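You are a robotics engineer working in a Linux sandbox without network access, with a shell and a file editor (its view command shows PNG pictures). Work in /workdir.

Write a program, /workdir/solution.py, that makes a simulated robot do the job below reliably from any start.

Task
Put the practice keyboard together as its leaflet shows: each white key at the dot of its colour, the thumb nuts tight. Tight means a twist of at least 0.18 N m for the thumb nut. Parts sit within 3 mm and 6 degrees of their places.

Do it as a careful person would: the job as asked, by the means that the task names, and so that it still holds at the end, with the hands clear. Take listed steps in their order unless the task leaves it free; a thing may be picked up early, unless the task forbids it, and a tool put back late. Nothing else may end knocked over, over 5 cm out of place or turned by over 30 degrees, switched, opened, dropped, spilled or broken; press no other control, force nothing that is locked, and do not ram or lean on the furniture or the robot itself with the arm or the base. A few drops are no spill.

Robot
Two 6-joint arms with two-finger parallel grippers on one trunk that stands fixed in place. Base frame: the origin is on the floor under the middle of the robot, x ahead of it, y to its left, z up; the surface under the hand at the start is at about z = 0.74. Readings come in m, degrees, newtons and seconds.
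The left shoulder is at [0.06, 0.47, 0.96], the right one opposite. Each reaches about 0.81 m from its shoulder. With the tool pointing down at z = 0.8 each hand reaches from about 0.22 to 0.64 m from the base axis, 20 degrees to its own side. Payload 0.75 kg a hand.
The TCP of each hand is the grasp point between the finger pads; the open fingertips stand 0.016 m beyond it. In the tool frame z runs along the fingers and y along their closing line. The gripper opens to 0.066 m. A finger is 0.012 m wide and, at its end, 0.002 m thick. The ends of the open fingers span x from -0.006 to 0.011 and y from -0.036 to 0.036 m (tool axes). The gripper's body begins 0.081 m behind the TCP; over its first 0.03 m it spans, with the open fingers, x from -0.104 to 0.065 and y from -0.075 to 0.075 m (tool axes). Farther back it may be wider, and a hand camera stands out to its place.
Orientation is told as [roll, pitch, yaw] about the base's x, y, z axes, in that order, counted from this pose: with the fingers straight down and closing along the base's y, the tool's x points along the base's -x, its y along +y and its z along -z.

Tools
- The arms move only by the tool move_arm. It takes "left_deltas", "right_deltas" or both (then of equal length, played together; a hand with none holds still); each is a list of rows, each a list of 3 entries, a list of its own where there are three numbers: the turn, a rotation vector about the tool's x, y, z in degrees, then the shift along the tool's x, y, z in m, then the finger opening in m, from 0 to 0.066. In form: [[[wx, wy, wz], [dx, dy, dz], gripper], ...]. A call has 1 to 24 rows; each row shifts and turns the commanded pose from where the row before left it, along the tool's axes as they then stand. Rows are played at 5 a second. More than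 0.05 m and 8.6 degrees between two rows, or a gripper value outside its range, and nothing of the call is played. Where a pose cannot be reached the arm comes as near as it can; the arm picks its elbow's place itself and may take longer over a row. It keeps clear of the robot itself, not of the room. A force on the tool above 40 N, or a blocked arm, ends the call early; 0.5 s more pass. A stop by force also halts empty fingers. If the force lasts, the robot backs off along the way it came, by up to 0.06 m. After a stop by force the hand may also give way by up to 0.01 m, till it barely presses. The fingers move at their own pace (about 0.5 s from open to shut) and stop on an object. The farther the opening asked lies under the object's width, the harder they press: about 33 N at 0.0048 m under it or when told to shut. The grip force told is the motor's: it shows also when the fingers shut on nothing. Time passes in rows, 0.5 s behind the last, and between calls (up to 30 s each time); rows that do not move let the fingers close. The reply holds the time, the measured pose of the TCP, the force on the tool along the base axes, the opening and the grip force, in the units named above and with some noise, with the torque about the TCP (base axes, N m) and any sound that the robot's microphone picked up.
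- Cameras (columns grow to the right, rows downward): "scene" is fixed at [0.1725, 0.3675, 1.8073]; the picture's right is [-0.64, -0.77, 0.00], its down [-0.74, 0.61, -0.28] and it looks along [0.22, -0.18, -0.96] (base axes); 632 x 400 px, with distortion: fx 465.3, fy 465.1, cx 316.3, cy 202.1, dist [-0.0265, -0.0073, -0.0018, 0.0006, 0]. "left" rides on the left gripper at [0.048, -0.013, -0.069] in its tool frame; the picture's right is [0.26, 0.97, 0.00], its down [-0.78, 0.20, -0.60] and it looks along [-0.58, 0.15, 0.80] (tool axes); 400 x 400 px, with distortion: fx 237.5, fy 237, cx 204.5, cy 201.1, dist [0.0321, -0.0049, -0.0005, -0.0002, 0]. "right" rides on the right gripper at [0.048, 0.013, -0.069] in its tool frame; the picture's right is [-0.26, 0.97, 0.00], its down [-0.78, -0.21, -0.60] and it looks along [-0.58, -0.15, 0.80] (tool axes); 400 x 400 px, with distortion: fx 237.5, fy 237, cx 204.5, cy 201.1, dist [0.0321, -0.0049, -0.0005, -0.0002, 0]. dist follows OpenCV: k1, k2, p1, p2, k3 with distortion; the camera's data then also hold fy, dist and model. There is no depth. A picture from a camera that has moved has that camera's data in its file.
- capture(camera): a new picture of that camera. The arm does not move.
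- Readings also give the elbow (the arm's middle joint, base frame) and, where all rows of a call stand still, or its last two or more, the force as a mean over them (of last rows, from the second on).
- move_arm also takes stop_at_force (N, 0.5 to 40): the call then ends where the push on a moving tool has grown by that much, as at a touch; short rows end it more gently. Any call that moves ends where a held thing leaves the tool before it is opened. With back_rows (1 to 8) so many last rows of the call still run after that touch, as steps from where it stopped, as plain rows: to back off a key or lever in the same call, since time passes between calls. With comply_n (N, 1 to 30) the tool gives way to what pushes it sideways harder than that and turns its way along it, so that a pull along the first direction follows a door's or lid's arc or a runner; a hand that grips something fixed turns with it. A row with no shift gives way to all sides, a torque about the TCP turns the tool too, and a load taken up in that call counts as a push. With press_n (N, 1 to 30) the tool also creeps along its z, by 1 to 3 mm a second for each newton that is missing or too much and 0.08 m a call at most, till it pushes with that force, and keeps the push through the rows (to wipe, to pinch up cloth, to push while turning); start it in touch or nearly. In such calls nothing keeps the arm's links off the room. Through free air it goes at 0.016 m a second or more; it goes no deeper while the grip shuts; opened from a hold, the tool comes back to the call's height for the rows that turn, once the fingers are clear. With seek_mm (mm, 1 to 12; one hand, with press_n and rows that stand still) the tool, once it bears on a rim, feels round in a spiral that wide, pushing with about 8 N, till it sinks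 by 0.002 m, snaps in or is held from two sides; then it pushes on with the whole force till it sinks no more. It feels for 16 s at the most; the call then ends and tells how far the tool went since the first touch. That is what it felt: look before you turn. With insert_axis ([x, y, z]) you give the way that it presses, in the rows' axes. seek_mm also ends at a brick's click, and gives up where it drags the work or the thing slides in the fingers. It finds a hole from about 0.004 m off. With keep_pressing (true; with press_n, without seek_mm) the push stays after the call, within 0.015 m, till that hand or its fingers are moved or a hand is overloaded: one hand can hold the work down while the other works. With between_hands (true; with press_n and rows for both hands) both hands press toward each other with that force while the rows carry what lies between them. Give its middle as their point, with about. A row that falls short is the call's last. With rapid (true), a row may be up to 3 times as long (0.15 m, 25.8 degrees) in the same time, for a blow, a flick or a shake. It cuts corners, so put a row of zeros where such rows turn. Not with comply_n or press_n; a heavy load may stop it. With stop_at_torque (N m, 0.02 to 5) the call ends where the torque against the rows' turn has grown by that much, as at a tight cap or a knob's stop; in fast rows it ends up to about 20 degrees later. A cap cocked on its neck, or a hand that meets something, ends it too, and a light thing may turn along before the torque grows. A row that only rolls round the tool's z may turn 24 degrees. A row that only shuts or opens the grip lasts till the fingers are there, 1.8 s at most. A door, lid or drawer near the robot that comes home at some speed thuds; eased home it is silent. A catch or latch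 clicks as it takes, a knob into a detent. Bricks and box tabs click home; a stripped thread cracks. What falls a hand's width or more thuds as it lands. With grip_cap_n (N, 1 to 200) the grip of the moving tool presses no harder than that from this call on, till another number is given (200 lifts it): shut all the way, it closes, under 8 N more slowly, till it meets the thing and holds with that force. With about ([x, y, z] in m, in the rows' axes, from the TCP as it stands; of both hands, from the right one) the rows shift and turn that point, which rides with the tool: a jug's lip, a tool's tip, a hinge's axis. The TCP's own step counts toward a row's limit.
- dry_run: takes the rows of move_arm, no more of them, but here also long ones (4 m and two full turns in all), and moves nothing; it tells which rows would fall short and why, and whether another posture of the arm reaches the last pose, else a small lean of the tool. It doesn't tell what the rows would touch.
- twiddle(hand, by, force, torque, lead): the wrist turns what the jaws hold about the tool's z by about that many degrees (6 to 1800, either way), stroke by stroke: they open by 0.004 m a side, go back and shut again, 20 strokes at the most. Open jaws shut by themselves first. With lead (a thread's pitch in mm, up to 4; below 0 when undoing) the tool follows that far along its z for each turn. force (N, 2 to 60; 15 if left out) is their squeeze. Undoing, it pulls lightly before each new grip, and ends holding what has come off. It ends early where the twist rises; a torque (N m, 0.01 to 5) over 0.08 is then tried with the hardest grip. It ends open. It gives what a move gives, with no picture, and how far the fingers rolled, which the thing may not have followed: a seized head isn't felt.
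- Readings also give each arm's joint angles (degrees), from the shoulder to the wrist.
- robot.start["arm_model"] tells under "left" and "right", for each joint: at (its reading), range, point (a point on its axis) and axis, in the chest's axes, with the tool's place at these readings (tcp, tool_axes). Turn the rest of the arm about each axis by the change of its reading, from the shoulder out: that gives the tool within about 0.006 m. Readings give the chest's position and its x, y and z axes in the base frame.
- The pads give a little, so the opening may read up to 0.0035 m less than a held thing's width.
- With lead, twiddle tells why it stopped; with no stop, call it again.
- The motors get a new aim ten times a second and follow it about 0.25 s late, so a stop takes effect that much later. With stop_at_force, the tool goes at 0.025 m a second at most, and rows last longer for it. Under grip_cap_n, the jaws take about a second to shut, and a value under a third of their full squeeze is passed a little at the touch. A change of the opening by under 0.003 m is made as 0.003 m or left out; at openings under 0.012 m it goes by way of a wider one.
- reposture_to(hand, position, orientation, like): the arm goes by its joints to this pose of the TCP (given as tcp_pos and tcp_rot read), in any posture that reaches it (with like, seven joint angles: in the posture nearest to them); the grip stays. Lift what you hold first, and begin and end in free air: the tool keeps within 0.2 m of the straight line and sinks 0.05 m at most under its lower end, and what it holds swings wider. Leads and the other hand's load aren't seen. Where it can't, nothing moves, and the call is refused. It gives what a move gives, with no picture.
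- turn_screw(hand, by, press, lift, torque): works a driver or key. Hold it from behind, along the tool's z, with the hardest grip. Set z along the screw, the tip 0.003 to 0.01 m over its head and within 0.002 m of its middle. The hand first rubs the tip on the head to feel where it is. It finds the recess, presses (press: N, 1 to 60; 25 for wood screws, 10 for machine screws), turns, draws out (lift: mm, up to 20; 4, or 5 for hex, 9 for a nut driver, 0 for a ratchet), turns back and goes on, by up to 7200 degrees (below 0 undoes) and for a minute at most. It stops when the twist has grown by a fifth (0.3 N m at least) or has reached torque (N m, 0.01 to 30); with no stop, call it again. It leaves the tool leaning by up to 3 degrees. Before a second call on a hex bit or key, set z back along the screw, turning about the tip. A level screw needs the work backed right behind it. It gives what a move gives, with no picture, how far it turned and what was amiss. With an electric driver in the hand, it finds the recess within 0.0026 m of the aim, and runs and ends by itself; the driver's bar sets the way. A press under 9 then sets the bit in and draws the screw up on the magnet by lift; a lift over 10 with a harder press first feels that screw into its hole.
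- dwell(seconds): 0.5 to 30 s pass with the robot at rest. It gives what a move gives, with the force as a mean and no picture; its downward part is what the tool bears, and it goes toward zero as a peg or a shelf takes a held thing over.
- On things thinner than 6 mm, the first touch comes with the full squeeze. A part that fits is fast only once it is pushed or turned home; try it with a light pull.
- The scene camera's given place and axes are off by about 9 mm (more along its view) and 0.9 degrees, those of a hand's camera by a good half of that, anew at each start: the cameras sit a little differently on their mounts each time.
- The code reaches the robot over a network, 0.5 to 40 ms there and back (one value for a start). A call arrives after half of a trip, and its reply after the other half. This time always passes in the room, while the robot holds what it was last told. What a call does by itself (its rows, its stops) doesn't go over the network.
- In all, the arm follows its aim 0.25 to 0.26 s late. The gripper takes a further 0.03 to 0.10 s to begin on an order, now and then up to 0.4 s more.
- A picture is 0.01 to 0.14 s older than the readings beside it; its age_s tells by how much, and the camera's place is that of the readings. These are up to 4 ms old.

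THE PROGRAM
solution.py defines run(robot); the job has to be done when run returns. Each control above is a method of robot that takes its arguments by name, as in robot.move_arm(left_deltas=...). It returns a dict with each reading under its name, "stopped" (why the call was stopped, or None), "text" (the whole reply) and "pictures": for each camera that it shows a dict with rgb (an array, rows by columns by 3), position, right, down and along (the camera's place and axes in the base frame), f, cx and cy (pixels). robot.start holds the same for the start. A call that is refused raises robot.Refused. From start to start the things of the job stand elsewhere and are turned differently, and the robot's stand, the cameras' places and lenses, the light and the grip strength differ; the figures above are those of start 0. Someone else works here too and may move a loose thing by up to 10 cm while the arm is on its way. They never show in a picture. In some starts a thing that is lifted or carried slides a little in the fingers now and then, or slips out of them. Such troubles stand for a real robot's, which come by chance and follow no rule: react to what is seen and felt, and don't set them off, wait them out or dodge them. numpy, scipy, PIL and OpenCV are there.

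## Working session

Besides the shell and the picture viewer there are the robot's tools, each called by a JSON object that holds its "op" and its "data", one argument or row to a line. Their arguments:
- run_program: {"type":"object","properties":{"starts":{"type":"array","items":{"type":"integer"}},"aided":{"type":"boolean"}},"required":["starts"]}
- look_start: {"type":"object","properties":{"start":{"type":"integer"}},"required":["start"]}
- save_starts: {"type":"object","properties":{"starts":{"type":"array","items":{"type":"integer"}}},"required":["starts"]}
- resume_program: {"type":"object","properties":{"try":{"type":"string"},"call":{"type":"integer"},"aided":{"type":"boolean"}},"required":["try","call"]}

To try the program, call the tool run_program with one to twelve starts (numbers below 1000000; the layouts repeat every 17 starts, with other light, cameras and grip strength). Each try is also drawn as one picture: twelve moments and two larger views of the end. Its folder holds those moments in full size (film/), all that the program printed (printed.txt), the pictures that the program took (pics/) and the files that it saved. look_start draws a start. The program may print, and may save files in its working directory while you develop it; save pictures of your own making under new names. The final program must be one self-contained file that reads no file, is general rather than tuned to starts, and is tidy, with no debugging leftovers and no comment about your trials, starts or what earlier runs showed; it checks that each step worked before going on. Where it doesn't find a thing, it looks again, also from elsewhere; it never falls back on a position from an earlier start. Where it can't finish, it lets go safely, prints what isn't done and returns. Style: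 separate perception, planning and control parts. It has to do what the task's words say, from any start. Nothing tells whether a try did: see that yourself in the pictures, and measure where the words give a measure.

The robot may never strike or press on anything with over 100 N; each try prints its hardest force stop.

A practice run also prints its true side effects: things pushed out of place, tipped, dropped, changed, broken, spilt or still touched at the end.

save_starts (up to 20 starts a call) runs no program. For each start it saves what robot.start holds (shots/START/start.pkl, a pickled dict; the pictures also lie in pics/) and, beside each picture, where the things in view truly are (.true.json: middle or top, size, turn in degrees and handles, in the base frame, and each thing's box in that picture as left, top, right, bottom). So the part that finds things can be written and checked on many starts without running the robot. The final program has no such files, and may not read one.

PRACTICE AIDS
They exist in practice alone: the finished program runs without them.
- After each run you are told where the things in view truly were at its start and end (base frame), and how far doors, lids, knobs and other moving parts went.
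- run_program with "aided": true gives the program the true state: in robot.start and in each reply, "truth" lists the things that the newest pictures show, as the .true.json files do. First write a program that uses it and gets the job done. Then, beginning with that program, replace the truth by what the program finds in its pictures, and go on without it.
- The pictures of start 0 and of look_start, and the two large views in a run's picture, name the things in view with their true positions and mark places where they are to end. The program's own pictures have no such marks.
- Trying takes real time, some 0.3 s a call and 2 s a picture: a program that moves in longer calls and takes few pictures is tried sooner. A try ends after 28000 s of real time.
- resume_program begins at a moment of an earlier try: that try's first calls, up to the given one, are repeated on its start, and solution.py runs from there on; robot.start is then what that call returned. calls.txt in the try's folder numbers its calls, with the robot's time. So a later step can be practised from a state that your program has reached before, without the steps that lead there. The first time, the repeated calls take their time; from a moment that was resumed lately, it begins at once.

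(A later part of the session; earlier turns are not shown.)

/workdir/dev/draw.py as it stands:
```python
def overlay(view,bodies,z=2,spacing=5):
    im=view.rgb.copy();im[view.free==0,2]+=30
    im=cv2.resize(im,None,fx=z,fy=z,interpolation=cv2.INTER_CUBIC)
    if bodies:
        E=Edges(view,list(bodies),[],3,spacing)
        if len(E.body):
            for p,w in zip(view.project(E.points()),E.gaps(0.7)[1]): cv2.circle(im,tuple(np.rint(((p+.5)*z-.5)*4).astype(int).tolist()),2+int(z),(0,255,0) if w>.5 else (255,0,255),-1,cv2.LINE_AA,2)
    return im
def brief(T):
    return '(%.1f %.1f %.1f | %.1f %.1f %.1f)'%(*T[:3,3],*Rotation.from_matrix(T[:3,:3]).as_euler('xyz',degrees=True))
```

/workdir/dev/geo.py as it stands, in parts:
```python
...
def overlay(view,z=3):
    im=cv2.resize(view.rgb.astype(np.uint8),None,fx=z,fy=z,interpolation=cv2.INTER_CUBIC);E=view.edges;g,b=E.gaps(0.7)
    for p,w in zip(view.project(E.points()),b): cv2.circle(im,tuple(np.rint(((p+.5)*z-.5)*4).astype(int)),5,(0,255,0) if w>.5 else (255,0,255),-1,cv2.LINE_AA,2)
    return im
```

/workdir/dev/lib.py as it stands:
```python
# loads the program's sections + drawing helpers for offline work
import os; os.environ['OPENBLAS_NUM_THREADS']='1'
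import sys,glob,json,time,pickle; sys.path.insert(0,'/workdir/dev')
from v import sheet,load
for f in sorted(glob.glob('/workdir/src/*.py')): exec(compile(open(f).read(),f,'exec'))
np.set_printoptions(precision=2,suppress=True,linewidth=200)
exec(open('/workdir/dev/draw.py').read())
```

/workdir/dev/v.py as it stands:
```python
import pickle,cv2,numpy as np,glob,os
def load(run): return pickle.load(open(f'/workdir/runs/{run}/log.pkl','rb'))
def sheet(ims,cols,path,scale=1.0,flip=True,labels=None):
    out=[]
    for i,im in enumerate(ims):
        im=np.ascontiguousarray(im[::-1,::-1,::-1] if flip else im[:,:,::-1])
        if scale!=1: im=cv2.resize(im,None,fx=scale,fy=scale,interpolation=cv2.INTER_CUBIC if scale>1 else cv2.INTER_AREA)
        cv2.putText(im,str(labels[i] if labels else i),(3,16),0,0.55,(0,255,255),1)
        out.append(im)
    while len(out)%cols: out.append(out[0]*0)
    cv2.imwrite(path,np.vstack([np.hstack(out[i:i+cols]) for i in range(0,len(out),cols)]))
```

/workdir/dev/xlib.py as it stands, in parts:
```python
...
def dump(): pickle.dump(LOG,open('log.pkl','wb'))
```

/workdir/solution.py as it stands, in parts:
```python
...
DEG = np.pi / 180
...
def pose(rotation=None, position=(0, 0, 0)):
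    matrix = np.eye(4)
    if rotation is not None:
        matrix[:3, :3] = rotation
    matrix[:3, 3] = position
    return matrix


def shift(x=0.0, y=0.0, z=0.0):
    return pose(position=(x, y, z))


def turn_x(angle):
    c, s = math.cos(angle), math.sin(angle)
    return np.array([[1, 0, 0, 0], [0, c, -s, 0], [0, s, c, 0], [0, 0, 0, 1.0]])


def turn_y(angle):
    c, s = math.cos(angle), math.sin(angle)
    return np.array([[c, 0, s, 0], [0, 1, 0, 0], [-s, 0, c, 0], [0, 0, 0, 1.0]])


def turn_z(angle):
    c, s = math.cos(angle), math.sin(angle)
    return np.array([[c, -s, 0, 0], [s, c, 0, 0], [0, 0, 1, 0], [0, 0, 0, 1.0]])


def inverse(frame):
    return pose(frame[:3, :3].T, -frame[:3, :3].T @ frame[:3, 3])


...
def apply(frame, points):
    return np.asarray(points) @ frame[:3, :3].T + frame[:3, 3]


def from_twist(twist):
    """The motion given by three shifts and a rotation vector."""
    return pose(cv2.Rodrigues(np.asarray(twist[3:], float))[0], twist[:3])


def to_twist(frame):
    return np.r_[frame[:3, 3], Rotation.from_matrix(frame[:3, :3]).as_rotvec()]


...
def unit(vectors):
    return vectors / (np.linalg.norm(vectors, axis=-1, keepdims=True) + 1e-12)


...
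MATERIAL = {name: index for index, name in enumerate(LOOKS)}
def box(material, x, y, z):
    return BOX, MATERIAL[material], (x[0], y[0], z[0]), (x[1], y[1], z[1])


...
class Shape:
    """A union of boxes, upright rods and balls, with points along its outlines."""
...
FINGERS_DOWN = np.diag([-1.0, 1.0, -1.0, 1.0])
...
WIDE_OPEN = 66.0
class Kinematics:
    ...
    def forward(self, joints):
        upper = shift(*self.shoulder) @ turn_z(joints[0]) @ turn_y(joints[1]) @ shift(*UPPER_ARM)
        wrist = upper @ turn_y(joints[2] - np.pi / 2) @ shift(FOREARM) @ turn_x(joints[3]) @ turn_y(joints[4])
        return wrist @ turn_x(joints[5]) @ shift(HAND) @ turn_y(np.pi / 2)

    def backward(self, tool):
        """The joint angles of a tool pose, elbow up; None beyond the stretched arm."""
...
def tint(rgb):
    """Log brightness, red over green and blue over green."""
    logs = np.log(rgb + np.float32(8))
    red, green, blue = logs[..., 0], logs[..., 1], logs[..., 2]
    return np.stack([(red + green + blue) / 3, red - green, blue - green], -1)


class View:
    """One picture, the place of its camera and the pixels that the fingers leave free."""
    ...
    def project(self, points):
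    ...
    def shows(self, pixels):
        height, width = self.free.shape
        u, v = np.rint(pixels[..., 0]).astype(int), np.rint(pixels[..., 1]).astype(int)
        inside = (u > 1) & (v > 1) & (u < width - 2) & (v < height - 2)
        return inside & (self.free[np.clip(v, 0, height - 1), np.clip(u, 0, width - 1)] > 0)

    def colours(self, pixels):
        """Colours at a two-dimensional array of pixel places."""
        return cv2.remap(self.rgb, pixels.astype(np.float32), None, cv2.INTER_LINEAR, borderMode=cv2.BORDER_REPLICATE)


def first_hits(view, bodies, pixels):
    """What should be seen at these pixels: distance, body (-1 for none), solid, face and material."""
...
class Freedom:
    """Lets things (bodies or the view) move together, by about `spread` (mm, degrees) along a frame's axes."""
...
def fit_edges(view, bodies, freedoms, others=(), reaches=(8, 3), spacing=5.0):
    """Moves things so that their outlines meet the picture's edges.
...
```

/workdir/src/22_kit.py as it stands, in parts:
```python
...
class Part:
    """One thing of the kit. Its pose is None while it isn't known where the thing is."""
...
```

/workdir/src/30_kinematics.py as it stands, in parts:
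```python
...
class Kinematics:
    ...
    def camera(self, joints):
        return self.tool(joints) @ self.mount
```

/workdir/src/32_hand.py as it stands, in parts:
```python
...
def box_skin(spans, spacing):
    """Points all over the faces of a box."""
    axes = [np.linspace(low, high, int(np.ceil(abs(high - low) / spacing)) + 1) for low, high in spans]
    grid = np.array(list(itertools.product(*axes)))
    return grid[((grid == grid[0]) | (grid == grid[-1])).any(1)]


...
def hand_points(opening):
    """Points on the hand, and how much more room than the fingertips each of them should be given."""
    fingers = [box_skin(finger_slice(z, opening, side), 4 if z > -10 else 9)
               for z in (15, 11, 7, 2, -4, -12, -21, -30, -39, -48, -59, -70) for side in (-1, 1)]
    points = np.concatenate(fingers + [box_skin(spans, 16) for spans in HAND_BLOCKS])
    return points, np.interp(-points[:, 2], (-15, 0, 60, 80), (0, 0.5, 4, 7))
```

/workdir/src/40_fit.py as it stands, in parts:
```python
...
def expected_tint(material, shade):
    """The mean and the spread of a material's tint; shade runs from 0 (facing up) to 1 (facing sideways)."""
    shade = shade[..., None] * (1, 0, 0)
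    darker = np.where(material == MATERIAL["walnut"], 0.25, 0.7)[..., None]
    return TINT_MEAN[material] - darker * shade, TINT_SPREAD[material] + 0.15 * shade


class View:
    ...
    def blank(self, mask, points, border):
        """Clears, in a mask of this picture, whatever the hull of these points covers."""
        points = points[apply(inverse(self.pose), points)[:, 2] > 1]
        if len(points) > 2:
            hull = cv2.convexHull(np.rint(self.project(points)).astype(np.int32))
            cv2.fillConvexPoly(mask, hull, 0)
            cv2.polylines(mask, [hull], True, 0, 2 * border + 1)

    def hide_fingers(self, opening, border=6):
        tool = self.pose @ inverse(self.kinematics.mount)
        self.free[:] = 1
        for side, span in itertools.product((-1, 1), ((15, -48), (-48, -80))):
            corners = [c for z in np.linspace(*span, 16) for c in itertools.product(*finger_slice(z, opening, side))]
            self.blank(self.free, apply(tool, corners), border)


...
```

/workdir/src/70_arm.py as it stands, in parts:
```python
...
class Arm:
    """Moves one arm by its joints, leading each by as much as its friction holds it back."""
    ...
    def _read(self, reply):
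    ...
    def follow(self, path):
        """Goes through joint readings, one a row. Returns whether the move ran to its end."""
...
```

View /workdir/pics/a.png

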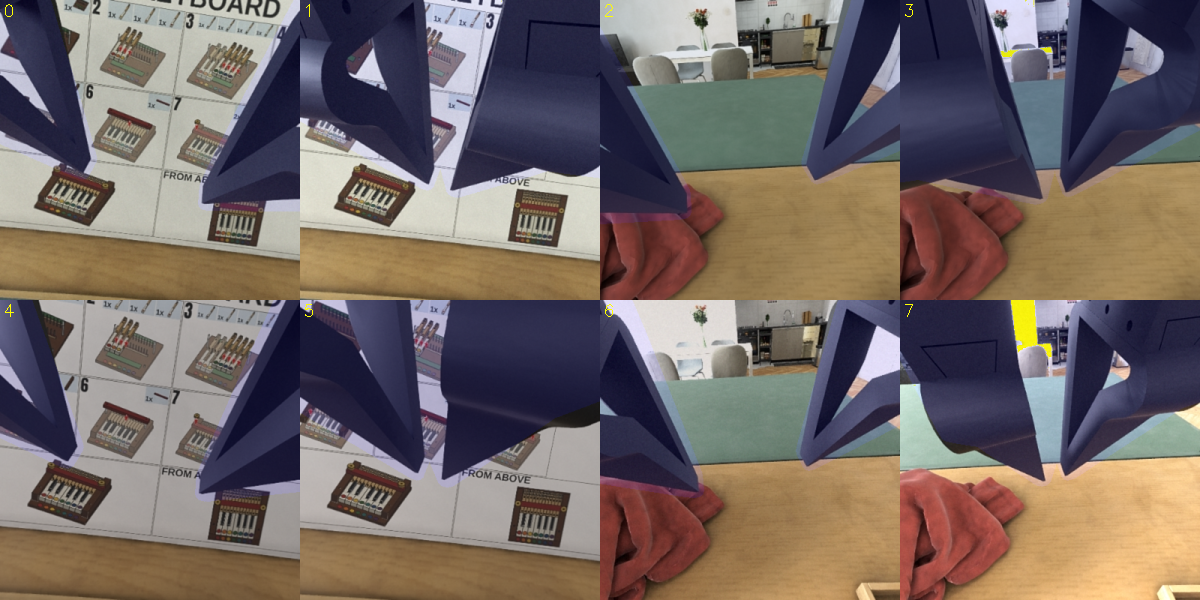

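```bash
cd /workdir
cat > src/45_find.py <<'E'

# ======================================================================
# Perception: finding the kit's things in pictures
# ======================================================================

# Patches (material, span in x, span in y) by which each kind of thing shows from above; "-" marks an absent material.
MARKS = {
    "bed": [[("felt", (-70, -50), (-76, 76)), ("felt", (97, 109), (-76, 76)), ("walnut", (-38, 0), (-90, 90)),
             ("walnut", (-96, -82), (-100, 100)), ("walnut", (-74, -58), (91, 104)),
             ("walnut", (-74, -58), (-104, -91)), ("-walnut", (-150, -134), (-100, 100))]],
    "key": [[("white", (70, 101), (-3, 3)), ("white", (30, 70), (-3, 3)), ("maple", (109, 140), (-3, 3)),
             ("maple", (140, 188), (-3, 3)), ("-white", (58, 100), (12, 15)), ("-white", (58, 100), (-15, -12))],
            [("white", (28, 40), (-4, 4)), ("white", (3, 28), (-4, 4)), ("maple", (50, 120), (-3, 3)),
             ("maple", (120, 205), (-3, 3)), ("-white", (5, 40), (17, 21)), ("-white", (5, 40), (-21, -17))]],
    "sharp": [[("black", (32, 52), (-3, 3)), ("black", (6, 32), (-3, 3)), ("maple", (64, 95), (-3, 3)),
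               ("maple", (95, 150), (-3, 3)), ("-white", (-20, -5), (-3, 3))]],
    "cheek": [[("walnut", (70, 140), (-9, 9)), ("walnut", (3, 70), (-9, 9)), ("walnut", (140, 207), (-9, 9))]],
    "rail": [[("red", (74, 148), (-8, 8)), ("red", (3, 74), (-8, 8)), ("red", (148, 219), (-8, 8)),
              ("-red", (3, 219), (21, 25)), ("-red", (3, 219), (-25, -21))]],
    "nut": [[("brass", (-8, 8), (-8, 8)), ("-white", (-16, 16), (-16, 16)), ("-brass", (20, 26), (-16, 16)),
             ("-brass", (-26, -20), (-16, 16))]],
}
SURFACES = ("anything", "mat", "walnut", "maple", "white", "black", "felt", "red", "brass")


def surface_odds(view):
    """For each pixel, how likely it shows each of SURFACES."""
    tints = tint(cv2.GaussianBlur(view.rgb.astype(np.float32), (0, 0), 0.8))
    odds = []
    for name in SURFACES:
        mean, spread = (np.float32(v) for v in expected_tint(np.array(MATERIAL[name]), np.array(0.15)))
        misfit = (((tints - mean) / spread) ** 2).sum(2)
        odds.append((1 + misfit / 8) ** -5.5 / spread.prod())
    return np.stack(odds, 2) / sum(odds)[:, :, None]


class TopView:
    """Pictures laid on a level plane: for each of SURFACES, how likely each cell shows it."""

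    CELL, CORNER, CELLS = 2.0, np.array([120.0, -720.0]), (330, 760)

    def __init__(self, views, height, known=()):
        self.height = height
        cells = np.indices(self.CELLS).transpose(1, 2, 0) * self.CELL + self.CORNER
        points = np.dstack([cells, np.full(self.CELLS, height)])
        total, self.seen = np.zeros(self.CELLS + (len(SURFACES),), np.float32), np.zeros(self.CELLS, np.float32)
        for view in views:
            free = view.free.copy()
            for part in known:
                for low, high in zip(part.shape.low, part.shape.high):
                    view.blank(free, apply(part.pose, list(itertools.product(*zip(low, high)))), 1)
            pixels = view.project(points).astype(np.float32)
            steepness = np.maximum(unit(view.pose[:3, 3] - points)[..., 2] - 0.3, 0)
            weight = (cv2.remap(free, pixels, None, cv2.INTER_NEAREST) * steepness ** 8).astype(np.float32)
            total += weight[..., None] * cv2.remap(surface_odds(view), pixels, None, cv2.INTER_NEAREST)
            self.seen += weight
        self.odds = dict(zip(SURFACES, (total / (self.seen[..., None] + 1e-12)).transpose(2, 0, 1).copy()))
        self.seen = self.seen > 1e-10

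    def read(self, layer, places):
        cells = ((places - self.CORNER) / self.CELL).astype(np.float32)
        return cv2.remap(layer, cells[..., 1], cells[..., 0], cv2.INTER_LINEAR)

    def match(self, marks, count):
        """The level frames at which these marks fit best, with their scores."""
        material, x, y = marks[0]
        anchor = np.array([sum(x), sum(y), 0]) / 2
        strength = cv2.blur(self.odds[material], (3, 3))
        seeds = np.argwhere((strength > 0.35) & (np.indices(self.CELLS).sum(0) % 2 == 0)) * self.CELL + self.CORNER
        layers = {name: np.where(self.seen, self.odds[name.strip("-")], np.float32(0.25)) for name, _, _ in marks}
        found = []
        for angle in np.arange(0, 360, 4) * DEG:
            turn = turn_z(angle) @ shift(*-anchor)
            places = seeds[::1 + len(seeds) // 8000]
            score = np.ones(len(places))
            for name, x, y in marks[::-1]:
                if len(places):
                    probes = apply(turn, box_skin((x, y, (0, 0)), 3 + max(x[1] - x[0], y[1] - y[0]) / 12))[:, :2]
                    share = self.read(layers[name], places[:, None] + probes).mean(1)
                    share = 1 - share if name[0] == "-" else share
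                    places, score = places[share > 0.15], (score * share)[share > 0.15]
            found += [(score[k] ** (1 / len(marks)), shift(*places[k]) @ turn) for k in np.argsort(-score)[:300]]
        best = []
        found.sort(key=lambda entry: -entry[0])
        while found and len(best) < count and found[0][0] > 0.4:
            best.append(found[0])
            apart = inverse(found[0][1] @ shift(*anchor)) @ np.array([frame for _, frame in found]) @ shift(*anchor)
            same = (np.abs(apart[:, 0, 3]) < 45) & (np.abs(apart[:, 1, 3]) < 11) & (apart[:, 0, 0] > 0.9)
            same |= np.hypot(apart[:, 0, 3], apart[:, 1, 3]) < 13
            found = [entry for entry, drop in zip(found, same) if not drop]
        return best


def find_bed(view, level):
    """The bed as one view shows it, in the frame in which that view's rough place is given; None if it doesn't."""
    jitter = np.random.default_rng(0)
    for _, frame in TopView([view], level + BED_TOP).match(MARKS["bed"][0], 2):
        best_share, best = 0.5, None
        for attempt in range(10):
            bed = Part("bed", shift(z=level) @ frame)
            freedom = Freedom([bed], bed.pose @ shift(-60, 0, BED_TOP), (25, 25, 25, 6, 6, 8))
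            bed.pose = bed.pose @ from_twist(jitter.normal(size=6) * (5, 5, 8, 0.04, 0.04, 0.04) * min(attempt, 1))
            support = fit_edges([view], [bed], [freedom], reaches=(20, 10, 5, 3), spacing=7)[bed]
            if support.count > 100 and support.share > best_share:
                best_share, best = support.share, bed
            if best_share > 0.7:
                break
        if best:
            return best
    return None


def colour_agreement(views, part, others):
    """How well the pictures' colours suit a part at its pose, from 0 to 1. Each of its materials counts alike."""
    shape, ring = part.shape, np.array([(math.cos(k * np.pi / 4), math.sin(k * np.pi / 4)) for k in range(8)])
    probes = []
    for low, high, material in zip(shape.low, shape.high, shape.material):
        across = 0.5 + ring * (0.1 if material == MATERIAL["hole"] else 0.38)
        probes += [low + (high - low) * (*place, z) for place in across for z in (0, 0.5, 1)]
    scores, materials = [], []
    for view in views:
        pixels = view.project(apply(part.pose, probes))
        _, shade, body, solid, _, material = first_hits(view, [part] + list(others), pixels)
        mean, spread = expected_tint(material, shade)
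        misfit = (((tint(view.colours(pixels[None])[0]) - mean) / spread) ** 2).sum(1)
        keep = view.shows(pixels) & (body == 0) & (solid == np.arange(len(probes)) // 24)
        scores.append(1 / (1 + (misfit[keep] / 7) ** 2))
        materials.append(material[keep])
    scores, materials = np.concatenate(scores), np.concatenate(materials)
    return np.mean([scores[materials == k].mean() for k in set(materials)] or [0.0])

E
cat > src/50_plan.py <<'E'

# ======================================================================
# Planning: room to move, and places to look from
# ======================================================================

TRUNK = Shape([box("anything", (100, 166), (-800, 800), (700, 866))])
HIGH_ENOUGH = 108.0


def vantages(kinematics, target, level, distances):
    """Yields (joints, direction of view) for hand poses from which the camera sees a target well."""
    aim = kinematics.mount @ turn_x(12 * DEG)
    points, _ = hand_points(WIDE_OPEN)
    for yaw, pitch, roll in itertools.product(range(0, 360, 30), (-15, 5, 25), (-20, 0, 20)):
        turn = turn_z(yaw * DEG) @ turn_y(pitch * DEG) @ turn_x(roll * DEG) @ FINGERS_DOWN
        extent = apply(turn, points)
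        for distance in distances:
            tool = shift(*(target - apply(turn @ aim, (0, 0, distance)))) @ turn
            low, high = extent.min(0) + tool[:3, 3], extent.max(0) + tool[:3, 3]
            joints = kinematics.joints(tool, 5)
            if joints is not None and low[2] > level + HIGH_ENOUGH + 35 * (low[0] < 200) and high[0] < 690:
                yield joints, (turn @ aim)[:3, 2]


def best_vantage(kinematics, now, target, level, distances, used=()):
    """The joints for a steep look at a target, near the present ones and unlike the directions already used."""
    def cost(option):
        joints, direction = option
        likeness = sum(max(0.0, 0.5 - np.linalg.norm(direction - other)) for other in used)
        return 4 * (1 + direction[2]) + 0.5 * direction[1] + 0.15 * np.abs(joints - now).max() + 3 * likeness

    return min(vantages(kinematics, target, level, distances), key=cost, default=(None, None))


def varied_vantages(kinematics, targets, level, count):
    """Joints for looks at targets from postures that differ as much as possible."""
    options = [joints for target in targets for joints, direction in vantages(kinematics, target, level, (210, 290))
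               if direction[2] < -0.62]
    chosen = options[:1]
    while 0 < len(chosen) < min(count, len(options)):
        apart = (np.array(options)[:, None] - chosen) * (3, 1.5, 1, 1.5, 1.5, 0.5)
        chosen.append(options[np.linalg.norm(apart, axis=2).min(1).argmax()])
    return sorted(chosen, key=lambda joints: joints[5])

E
python3 - <<'E'
s=open('src/70_arm.py').read()
s=s.rstrip('\n')+'''

    def sweep(self, *stations):
        """Goes smoothly through stations in joint space."""
        path = np.concatenate([np.linspace(a, b, 12) for a, b in zip([self.joints, *stations], stations)])
        tools = [self.kinematics.forward(joints) for joints in path]
        twists = np.array([to_twist(inverse(a) @ b) for a, b in zip(tools, tools[1:])])
        rows = np.maximum(np.linalg.norm(twists[:, :3], axis=1) / 36, np.linalg.norm(twists[:, 3:], axis=1) / (7.5 * DEG))
        progress = np.r_[0, np.cumsum(rows + 1e-9)]
        pace = np.cumsum(np.r_[0.4, np.ones(int(progress[-1])), 0.5, 0.15])
        marks = pace / pace[-1] * progress[-1]
        return self.follow(list(np.column_stack([np.interp(marks, progress, column) for column in path.T])))

    def picture(self):
        """A new view of this hand's camera."""
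        view = View(self.robot.capture(camera=self.side)["pictures"][self.side], self.kinematics, self.joints)
        view.hide_fingers(self.width)
        return view

    @property
    def parked(self):
        return self.kinematics.backward(shift(330, 0.9 * self.kinematics.shoulder[1], 1010) @ FINGERS_DOWN)

'''
open('src/70_arm.py','w').write(s)
E
cat > dev/x4.py <<'E'

def run(robot):
    import pickle,time
    arms=[Arm(robot,'left'),Arm(robot,'right')];log=[];level=749
    def shot(a,q,tag):
        a.sweep(q);p=robot.capture(camera=a.side)['pictures'][a.side];log.append(dict(side=a.side,q=a.joints,w=a.width,p=p,tag=tag))
        v=View(p,a.kinematics,a.joints);v.hide_fingers(a.width,16);return v
    for a in arms: a.sweep(a.parked)
    bed=None
    for a,ys in zip(arms,((560,400,230,60),(-400,-230,-60))):
        for y in ys:
            for x in (320,500):
                q,_=best_vantage(a.kinematics,a.joints,np.array([x,y,level]),level,(270,))
                if q is None: print('none',x,y);continue
                v=shot(a,q,'survey')
                if y==60 and not bed: bed=find_bed(v,level)
        c=bed.pose if bed else shift(450,50,level)
        for q in varied_vantages(a.kinematics,[apply(c,(-25,np.sign(ys[0])*25,16))],level,8): shot(a,q,'cal')
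        a.sweep(a.parked)
    pickle.dump(dict(start=robot.start,log=log),open('log.pkl','wb'))
    print(len(log),bed and bed.pose[:3,3].round())
E
cat > mk.sh <<'E'
#!/bin/bash
# mk.sh [dev files]: builds solution.py
cd /workdir; if [ $# -gt 0 ]; then (echo "import os; os.environ['OPENBLAS_NUM_THREADS']='1'"; cat src/*.py "$@") > solution.py; else cat src/*.py > solution.py; fi; python3 -m py_compile solution.py
E
chmod +x mk.sh; ./mk.sh dev/x4.py
cat > /tmp/a.py <<'E'
import sys; sys.path.insert(0,'dev')
from lib import *
class R: start=pickle.load(open('shots/5/start.pkl','rb'))
A={s:Arm(R,s) for s in('left','right')};ims=[]
for a,ys in zip(A.values(),((560,400,230,60),(-400,-230,-60))):
  for y in ys:
    for x in(320,500):
        t=time.time();q,d=best_vantage(a.kinematics,a.joints,np.array([x,y,749]),749,(270,));print(x,y,q is not None and (q/DEG).round(),d,round(time.time()-t,2))
for k,e in enumerate(load('004_start5')):
    if e['kind']=='move': last=e['d']
    elif e['tag']=='bed' and k%3==0:
        a=A[e['cam']];a._read(last);v=View(e['d']['pictures'][a.side],a.kinematics,a.joints);v.hide_fingers(66,16);t=time.time();b=find_bed(v,749);print(b and brief(b.pose),b and fit_edges([v],[b],[],reaches=(3,))[b],round(time.time()-t,2))
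E
python3 /tmp/a.py
```

```text
320 560 [  34.  -25.  144.  -21.   43. -133.] [ 0.02 -0.11 -0.99] 0.01
500 560 [  23.   12.  103.  -25.   52. -113.] [-0.04 -0.1  -0.99] 0.01
320 400 [  7.   8. 112. -17.  87.   7.] [-0.01 -0.21 -0.98] 0.01
500 400 [  5.  41.  58. -19. 106.  -1.] [-0.01 -0.21 -0.98] 0.01
320 230 [-20.  11. 108. -28.  80. -15.] [-0.01 -0.21 -0.98] 0.01
500 230 [-13.  45.  52. -26. 102. -19.] [-0.01 -0.21 -0.98] 0.01
320 60 [-40.  26.  85. -32.  77. -35.] [-0.01 -0.21 -0.98] 0.01
500 60 [-29.  41.  59. -32.  77. -57.] [ 0.1  -0.19 -0.98] 0.01
320 -400 [ 13.   9. 107.   6.  88.  12.] [-0.02 -0.11 -0.99] 0.01
500 -400 [  9.  44.  50.   4. 111.  10.] [-0.02 -0.11 -0.99] 0.01
320 -230 [35. 21. 89. 14. 91. 33.] [-0.02 -0.11 -0.99] 0.01
500 -230 [17. 39. 60. 24. 88. 75.] [-0.1  -0.04 -0.99] 0.01
320 -60 [46. 35. 65. 24. 86. 73.] [-0.07 -0.08 -0.99] 0.01
500 -60 [ 34.  44.  50.  22.  73. 120.] [-0.11  0.02 -0.99] 0.01
(431.8 90.9 747.2 | -0.6 -2.4 -3.2) Support(share=np.float64(0.8792809187698697), count=np.int64(1145)) 0.51
(426.6 94.3 747.4 | -0.7 -2.4 -3.6) Support(share=np.float64(0.8494841167871745), count=np.int64(704)) 0.49
(469.1 96.2 747.9 | 1.1 3.2 177.4) Support(share=np.float64(0.5677597391503918), count=np.int64(504)) 0.9
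(429.8 97.0 744.8 | -0.2 -2.4 -3.4) Support(share=np.float64(0.7407163788165105), count=np.int64(662)) 0.33
(430.1 89.3 741.7 | -1.2 -2.1 -2.0) Support(share=np.float64(0.8661365956578191), count=np.int64(359)) 0.25
(433.5 92.5 744.9 | 0.0 -2.3 -3.0) Support(share=np.float64(0.8593307452468321), count=np.int64(739)) 0.47
(432.8 90.6 747.5 | 3.9 -3.9 0.4) Support(share=np.float64(0.6203201406162796), count=np.int64(761)) 1.14
(439.7 71.5 745.6 | 6.0 -3.5 6.8) Support(share=np.float64(0.64044654835377), count=np.int64(887)) 2.06
(420.4 98.7 748.0 | 1.4 1.9 0.4) Support(share=np.float64(0.8476724484403533), count=np.int64(843)) 0.37
(418.2 112.1 743.4 | -3.7 1.4 -2.2) Support(share=np.float64(0.6455957117088718), count=np.int64(713)) 1.57
```

{"op": "run_program", "data": {
  "starts": [0,1,2,4,7,11]
}}

```text
start 0: the program ran to its end; ended at 80 s after 49 calls; force stops 0; side effects: none; picture: runs/006_start0/film.png
truly, at the start (base frame, m): key bed middle [0.427, 0.189, 0.791], turned -90.0 degrees; do key middle [0.436, 0.516, 0.758], turned -90.0 degrees; re key middle [0.436, 0.387, 0.758], turned -90.0 degrees; mi key middle [0.435, 0.602, 0.758], turned -90.0 degrees; fa key middle [0.436, 0.344, 0.758], turned -90.0 degrees; sol key middle [0.436, 0.473, 0.758], turned -90.0 degrees; la key middle [0.436, 0.559, 0.758], turned -90.0 degrees; si key middle [0.436, 0.43, 0.758], turned -90.0 degrees; sharp key middle [0.451, 0.037, 0.763], turned -90.0 degrees; sharp key middle [0.451, -0.002, 0.763], turned -90.0 degrees; sharp key middle [0.451, -0.041, 0.763], turned -90.0 degrees; sharp key middle [0.522, -0.08, 0.763], turned -81.0 degrees; sharp key middle [0.451, -0.119, 0.763], turned -90.0 degrees; cheek block middle [0.438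, -0.167, 0.767], turned -90.0 degrees; cheek block middle [0.317, -0.216, 0.767], turned -90.0 degrees; key stop rail middle [0.237, 0.36, 0.757], turned 86.0 degrees
truly, at the end (base frame, m): key bed middle [0.427, 0.189, 0.791], turned -90.0 degrees; do key middle [0.436, 0.516, 0.758], turned -90.0 degrees; re key middle [0.436, 0.387, 0.758], turned -90.0 degrees; mi key middle [0.435, 0.602, 0.758], turned -90.0 degrees; fa key middle [0.436, 0.344, 0.758], turned -90.0 degrees; sol key middle [0.436, 0.473, 0.758], turned -90.0 degrees; la key middle [0.436, 0.559, 0.758], turned -90.0 degrees; si key middle [0.436, 0.43, 0.758], turned -90.0 degrees; sharp key middle [0.451, 0.037, 0.763], turned -90.0 degrees; sharp key middle [0.451, -0.002, 0.763], turned -90.0 degrees; sharp key middle [0.451, -0.041, 0.763], turned -90.0 degrees; sharp key middle [0.522, -0.08, 0.763], turned -81.0 degrees; sharp key middle [0.451, -0.119, 0.763], turned -90.0 degrees; cheek block middle [0.438, -0.167, 0.767], turned -90.0 degrees; cheek block middle [0.317, -0.216, 0.767], turned -90.0 degrees; key stop rail middle [0.237, 0.36, 0.757], turned 86.0 degrees
22 [451. 189. 757.]

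start 1: the program ran to its end; ended at 104 s after 65 calls; force stops 0; side effects: none; picture: runs/006_start1/film.png
truly, at the start (base frame, m): key bed middle [0.43, 0.1, 0.791], turned -90.0 degrees; do key middle [0.44, 0.427, 0.758], turned -90.0 degrees; re key middle [0.44, 0.298, 0.758], turned -90.0 degrees; mi key middle [0.48, 0.516, 0.758], turned 84.0 degrees; fa key middle [0.44, 0.255, 0.758], turned -90.0 degrees; sol key middle [0.44, 0.384, 0.758], turned -90.0 degrees; la key middle [0.44, 0.47, 0.758], turned -90.0 degrees; si key middle [0.44, 0.341, 0.758], turned -90.0 degrees; sharp key middle [0.515, -0.052, 0.763], turned -97.0 degrees; sharp key middle [0.453, -0.091, 0.763], turned -90.0 degrees; sharp key middle [0.489, -0.133, 0.763], turned 84.0 degrees; sharp key middle [0.453, -0.169, 0.763], turned -90.0 degrees; sharp key middle [0.453, -0.208, 0.763], turned -90.0 degrees; cheek block middle [0.44, -0.256, 0.767], turned -90.0 degrees; cheek block middle [0.311, -0.32, 0.767], turned -94.0 degrees; key stop rail middle [0.265, 0.239, 0.757], turned -94.0 degrees
truly, at the end (base frame, m): key bed middle [0.43, 0.1, 0.791], turned -90.0 degrees; do key middle [0.44, 0.427, 0.758], turned -90.0 degrees; re key middle [0.44, 0.298, 0.758], turned -90.0 degrees; mi key middle [0.48, 0.516, 0.758], turned 84.0 degrees; fa key middle [0.44, 0.255, 0.758], turned -90.0 degrees; sol key middle [0.44, 0.384, 0.758], turned -90.0 degrees; la key middle [0.44, 0.47, 0.758], turned -90.0 degrees; si key middle [0.44, 0.341, 0.758], turned -90.0 degrees; sharp key middle [0.515, -0.052, 0.763], turned -97.0 degrees; sharp key middle [0.453, -0.091, 0.763], turned -90.0 degrees; sharp key middle [0.489, -0.133, 0.763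], turned 84.0 degrees; sharp key middle [0.453, -0.169, 0.763], turned -90.0 degrees; sharp key middle [0.453, -0.208, 0.763], turned -90.0 degrees; cheek block middle [0.44, -0.256, 0.767], turned -90.0 degrees; cheek block middle [0.311, -0.32, 0.767], turned -94.0 degrees; key stop rail middle [0.265, 0.239, 0.757], turned -94.0 degrees
30 [428.  90. 746.]

start 2: the program ran to its end; ended at 99 s after 65 calls; force stops 0; side effects: none; picture: runs/006_start2/film.png
truly, at the start (base frame, m): key bed middle [0.531, 0.068, 0.791], turned -88.0 degrees; do key middle [0.53, 0.395, 0.758], turned -88.0 degrees; re key middle [0.535, 0.266, 0.758], turned -88.0 degrees; mi key middle [0.596, 0.496, 0.758], turned -99.0 degrees; fa key middle [0.536, 0.223, 0.758], turned -88.0 degrees; sol key middle [0.532, 0.352, 0.758], turned -88.0 degrees; la key middle [0.529, 0.438, 0.758], turned -88.0 degrees; si key middle [0.533, 0.309, 0.758], turned -88.0 degrees; sharp key middle [0.599, -0.085, 0.763], turned 93.0 degrees; sharp key middle [0.56, -0.123, 0.763], turned -88.0 degrees; sharp key middle [0.562, -0.162, 0.763], turned -88.0 degrees; sharp key middle [0.553, -0.192, 0.763], turned 95.0 degrees; sharp key middle [0.564, -0.24, 0.763], turned -88.0 degrees; cheek block middle [0.553, -0.288, 0.767], turned -88.0 degrees; cheek block middle [0.555, -0.341, 0.767], turned -88.0 degrees; key stop rail middle [0.32, 0.289, 0.757], turned -84.0 degrees
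truly, at the end (base frame, m): key bed middle [0.531, 0.068, 0.791], turned -88.0 degrees; do key middle [0.53, 0.395, 0.758], turned -88.0 degrees; re key middle [0.535, 0.266, 0.758], turned -88.0 degrees; mi key middle [0.596, 0.496, 0.758], turned -99.0 degrees; fa key middle [0.536, 0.223, 0.758], turned -88.0 degrees; sol key middle [0.532, 0.352, 0.758], turned -88.0 degrees; la key middle [0.529, 0.438, 0.758], turned -88.0 degrees; si key middle [0.533, 0.309, 0.758], turned -88.0 degrees; sharp key middle [0.599, -0.085, 0.763], turned 93.0 degrees; sharp key middle [0.56, -0.123, 0.763], turned -88.0 degrees; sharp key middle [0.562, -0.162, 0.763], turned -88.0 degrees; sharp key middle [0.553, -0.192, 0.763], turned 95.0 degrees; sharp key middle [0.564, -0.24, 0.763], turned -88.0 degrees; cheek block middle [0.553, -0.288, 0.767], turned -88.0 degrees; cheek block middle [0.555, -0.341, 0.767], turned -88.0 degrees; key stop rail middle [0.32, 0.289, 0.757], turned -84.0 degrees
30 [527.  78. 747.]

start 4: the program ran to its end; ended at 102 s after 65 calls; force stops 0; side effects: none; picture: runs/006_start4/film.png
truly, at the start (base frame, m): key bed middle [0.443, -0.01, 0.791], turned -92.0 degrees; do key middle [0.463, 0.317, 0.758], turned -92.0 degrees; re key middle [0.459, 0.188, 0.758], turned -92.0 degrees; mi key middle [0.465, 0.403, 0.758], turned -92.0 degrees; fa key middle [0.458, 0.145, 0.758], turned -92.0 degrees; sol key middle [0.461, 0.274, 0.758], turned -92.0 degrees; la key middle [0.464, 0.36, 0.758], turned -92.0 degrees; si key middle [0.46, 0.231, 0.758], turned -92.0 degrees; sharp key middle [0.462, -0.163, 0.763], turned -92.0 degrees; sharp key middle [0.461, -0.202, 0.763], turned -92.0 degrees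; sharp key middle [0.46, -0.241, 0.763], turned -92.0 degrees; sharp key middle [0.496, -0.275, 0.763], turned -87.0 degrees; sharp key middle [0.458, -0.318, 0.763], turned -92.0 degrees; cheek block middle [0.443, -0.366, 0.767], turned -92.0 degrees; cheek block middle [0.442, -0.419, 0.767], turned -92.0 degrees; key stop rail middle [0.224, -0.014, 0.756], turned 96.0 degrees
truly, at the end (base frame, m): key bed middle [0.443, -0.01, 0.791], turned -92.0 degrees; do key middle [0.463, 0.317, 0.758], turned -92.0 degrees; re key middle [0.459, 0.188, 0.758], turned -92.0 degrees; mi key middle [0.465, 0.403, 0.758], turned -92.0 degrees; fa key middle [0.458, 0.145, 0.758], turned -92.0 degrees; sol key middle [0.461, 0.274, 0.758], turned -92.0 degrees; la key middle [0.464, 0.36, 0.758], turned -92.0 degrees; si key middle [0.46, 0.231, 0.758], turned -92.0 degrees; sharp key middle [0.462, -0.163, 0.763], turned -92.0 degrees; sharp key middle [0.461, -0.202, 0.763], turned -92.0 degrees; sharp key middle [0.46, -0.241, 0.763], turned -92.0 degrees; sharp key middle [0.496, -0.275, 0.763], turned -87.0 degrees; sharp key middle [0.458, -0.318, 0.763], turned -92.0 degrees; cheek block middle [0.443, -0.366, 0.767], turned -92.0 degrees; cheek block middle [0.442, -0.419, 0.767], turned -92.0 degrees; key stop rail middle [0.224, -0.014, 0.756], turned 96.0 degrees
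30 [448. -10. 754.]

start 7: the program ran to its end; ended at 103 s after 65 calls; force stops 0; side effects: none; picture: runs/006_start7/film.png
truly, at the start (base frame, m): key bed middle [0.446, 0.018, 0.791], turned -99.0 degrees; do key middle [0.561, 0.348, 0.758], turned -92.0 degrees; re key middle [0.557, 0.219, 0.758], turned -92.0 degrees; mi key middle [0.563, 0.434, 0.758], turned -92.0 degrees; fa key middle [0.556, 0.176, 0.758], turned -92.0 degrees; sol key middle [0.56, 0.305, 0.758], turned -92.0 degrees; la key middle [0.562, 0.391, 0.758], turned -92.0 degrees; si key middle [0.558, 0.262, 0.758], turned -92.0 degrees; sharp key middle [0.56, -0.132, 0.763], turned -92.0 degrees; sharp key middle [0.559, -0.171, 0.763], turned -92.0 degrees; sharp key middle [0.558, -0.209, 0.763], turned -92.0 degrees; sharp key middle [0.557, -0.248, 0.763], turned -92.0 degrees; sharp key middle [0.556, -0.287, 0.763], turned -92.0 degrees; cheek block middle [0.541, -0.335, 0.767], turned -92.0 degrees; cheek block middle [0.54, -0.388, 0.767], turned -92.0 degrees; key stop rail middle [0.349, 0.361, 0.757], turned 82.0 degrees
truly, at the end (base frame, m): key bed middle [0.446, 0.018, 0.791], turned -99.0 degrees; do key middle [0.561, 0.348, 0.758], turned -92.0 degrees; re key middle [0.557, 0.219, 0.758], turned -92.0 degrees; mi key middle [0.563, 0.434, 0.758], turned -92.0 degrees; fa key middle [0.556, 0.176, 0.758], turned -92.0 degrees; sol key middle [0.56, 0.305, 0.758], turned -92.0 degrees; la key middle [0.562, 0.391, 0.758], turned -92.0 degrees; si key middle [0.558, 0.262, 0.758], turned -92.0 degrees; sharp key middle [0.56, -0.132, 0.763], turned -92.0 degrees; sharp key middle [0.559, -0.171, 0.763], turned -92.0 degrees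; sharp key middle [0.558, -0.209, 0.763], turned -92.0 degrees; sharp key middle [0.557, -0.248, 0.763], turned -92.0 degrees; sharp key middle [0.556, -0.287, 0.763], turned -92.0 degrees; cheek block middle [0.541, -0.335, 0.767], turned -92.0 degrees; cheek block middle [0.54, -0.388, 0.767], turned -92.0 degrees; key stop rail middle [0.349, 0.361, 0.757], turned 82.0 degrees
30 [451.  13. 755.]

start 11: the program ran to its end; ended at 105 s after 65 calls; force stops 0; side effects: none; picture: runs/006_start11/film.png
truly, at the start (base frame, m): key bed middle [0.435, 0.044, 0.791], turned -90.0 degrees; do key middle [0.442, 0.371, 0.758], turned -90.0 degrees; re key middle [0.443, 0.242, 0.758], turned -90.0 degrees; mi key middle [0.559, 0.509, 0.751], turned -91.0 degrees; fa key middle [0.444, 0.199, 0.758], turned -90.0 degrees; sol key middle [0.443, 0.328, 0.758], turned -90.0 degrees; la key middle [0.442, 0.414, 0.758], turned -90.0 degrees; si key middle [0.443, 0.285, 0.758], turned -90.0 degrees; sharp key middle [0.459, -0.108, 0.763], turned -90.0 degrees; sharp key middle [0.459, -0.147, 0.763], turned -90.0 degrees; sharp key middle [0.459, -0.186, 0.763], turned -90.0 degrees; sharp key middle [0.46, -0.225, 0.763], turned -90.0 degrees; sharp key middle [0.46, -0.264, 0.763], turned -90.0 degrees; cheek block middle [0.311, -0.293, 0.767], turned 180.0 degrees; cheek block middle [0.536, -0.376, 0.767], turned -95.0 degrees; key stop rail middle [0.268, 0.322, 0.757], turned -90.0 degrees
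truly, at the end (base frame, m): key bed middle [0.435, 0.044, 0.791], turned -90.0 degrees; do key middle [0.442, 0.371, 0.758], turned -90.0 degrees; re key middle [0.443, 0.242, 0.758], turned -90.0 degrees; mi key middle [0.559, 0.509, 0.751], turned -91.0 degrees; fa key middle [0.444, 0.199, 0.758], turned -90.0 degrees; sol key middle [0.443, 0.328, 0.758], turned -90.0 degrees; la key middle [0.442, 0.414, 0.758], turned -90.0 degrees; si key middle [0.443, 0.285, 0.758], turned -90.0 degrees; sharp key middle [0.459, -0.108, 0.763], turned -90.0 degrees; sharp key middle [0.459, -0.147, 0.763], turned -90.0 degrees; sharp key middle [0.459, -0.186, 0.763], turned -90.0 degrees; sharp key middle [0.46, -0.225, 0.763], turned -90.0 degrees; sharp key middle [0.46, -0.264, 0.763], turned -90.0 degrees; cheek block middle [0.311, -0.293, 0.767], turned 180.0 degrees; cheek block middle [0.536, -0.376, 0.767], turned -95.0 degrees; key stop rail middle [0.268, 0.322, 0.757], turned -90.0 degrees
30 [430.  38. 758.]
```

```bash
cd /workdir
cat >> dev/lib.py <<'E'
def survey_data(run):
    D=load(run)
    class R: start=D['start']
    A={s:Arm(R,s) for s in('left','right')};V=[]
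    for e in D['log']:
        v=View(e['p'],A[e['side']].kinematics,e['q']);v.hide_fingers(66,16);v.tag=e['tag'];v.side=e['side'];V.append(v)
    return A,V
def truth(s): return json.load(open(f'/workdir/shots/{s%17}/pics/000_scene.true.json'))['things']
E
cat > /tmp/a.py <<'E'
import sys; sys.path.insert(0,'dev')
from lib import *
for s in (0,2):
    A,V=survey_data(f'006_start{s}');ims=[];lab=[]
    for v in V:
        if v.tag!='cal' and not(s==0 and v.side=='right'): continue
        b=find_bed(v,749);ims.append(overlay(v,[b] if b else [],1,8))
        lab.append(v.side[0]+(' %.2f %d %.2f'%(*fit_edges([v],[b],[],reaches=(3,))[b],colour_agreement([v],b,[])) if b else ''))
    sheet(ims,6,f'pics/{"ab"[s>0]}.png',.66,labels=lab)
E
python3 /tmp/a.py
```

```text
(no output)
```

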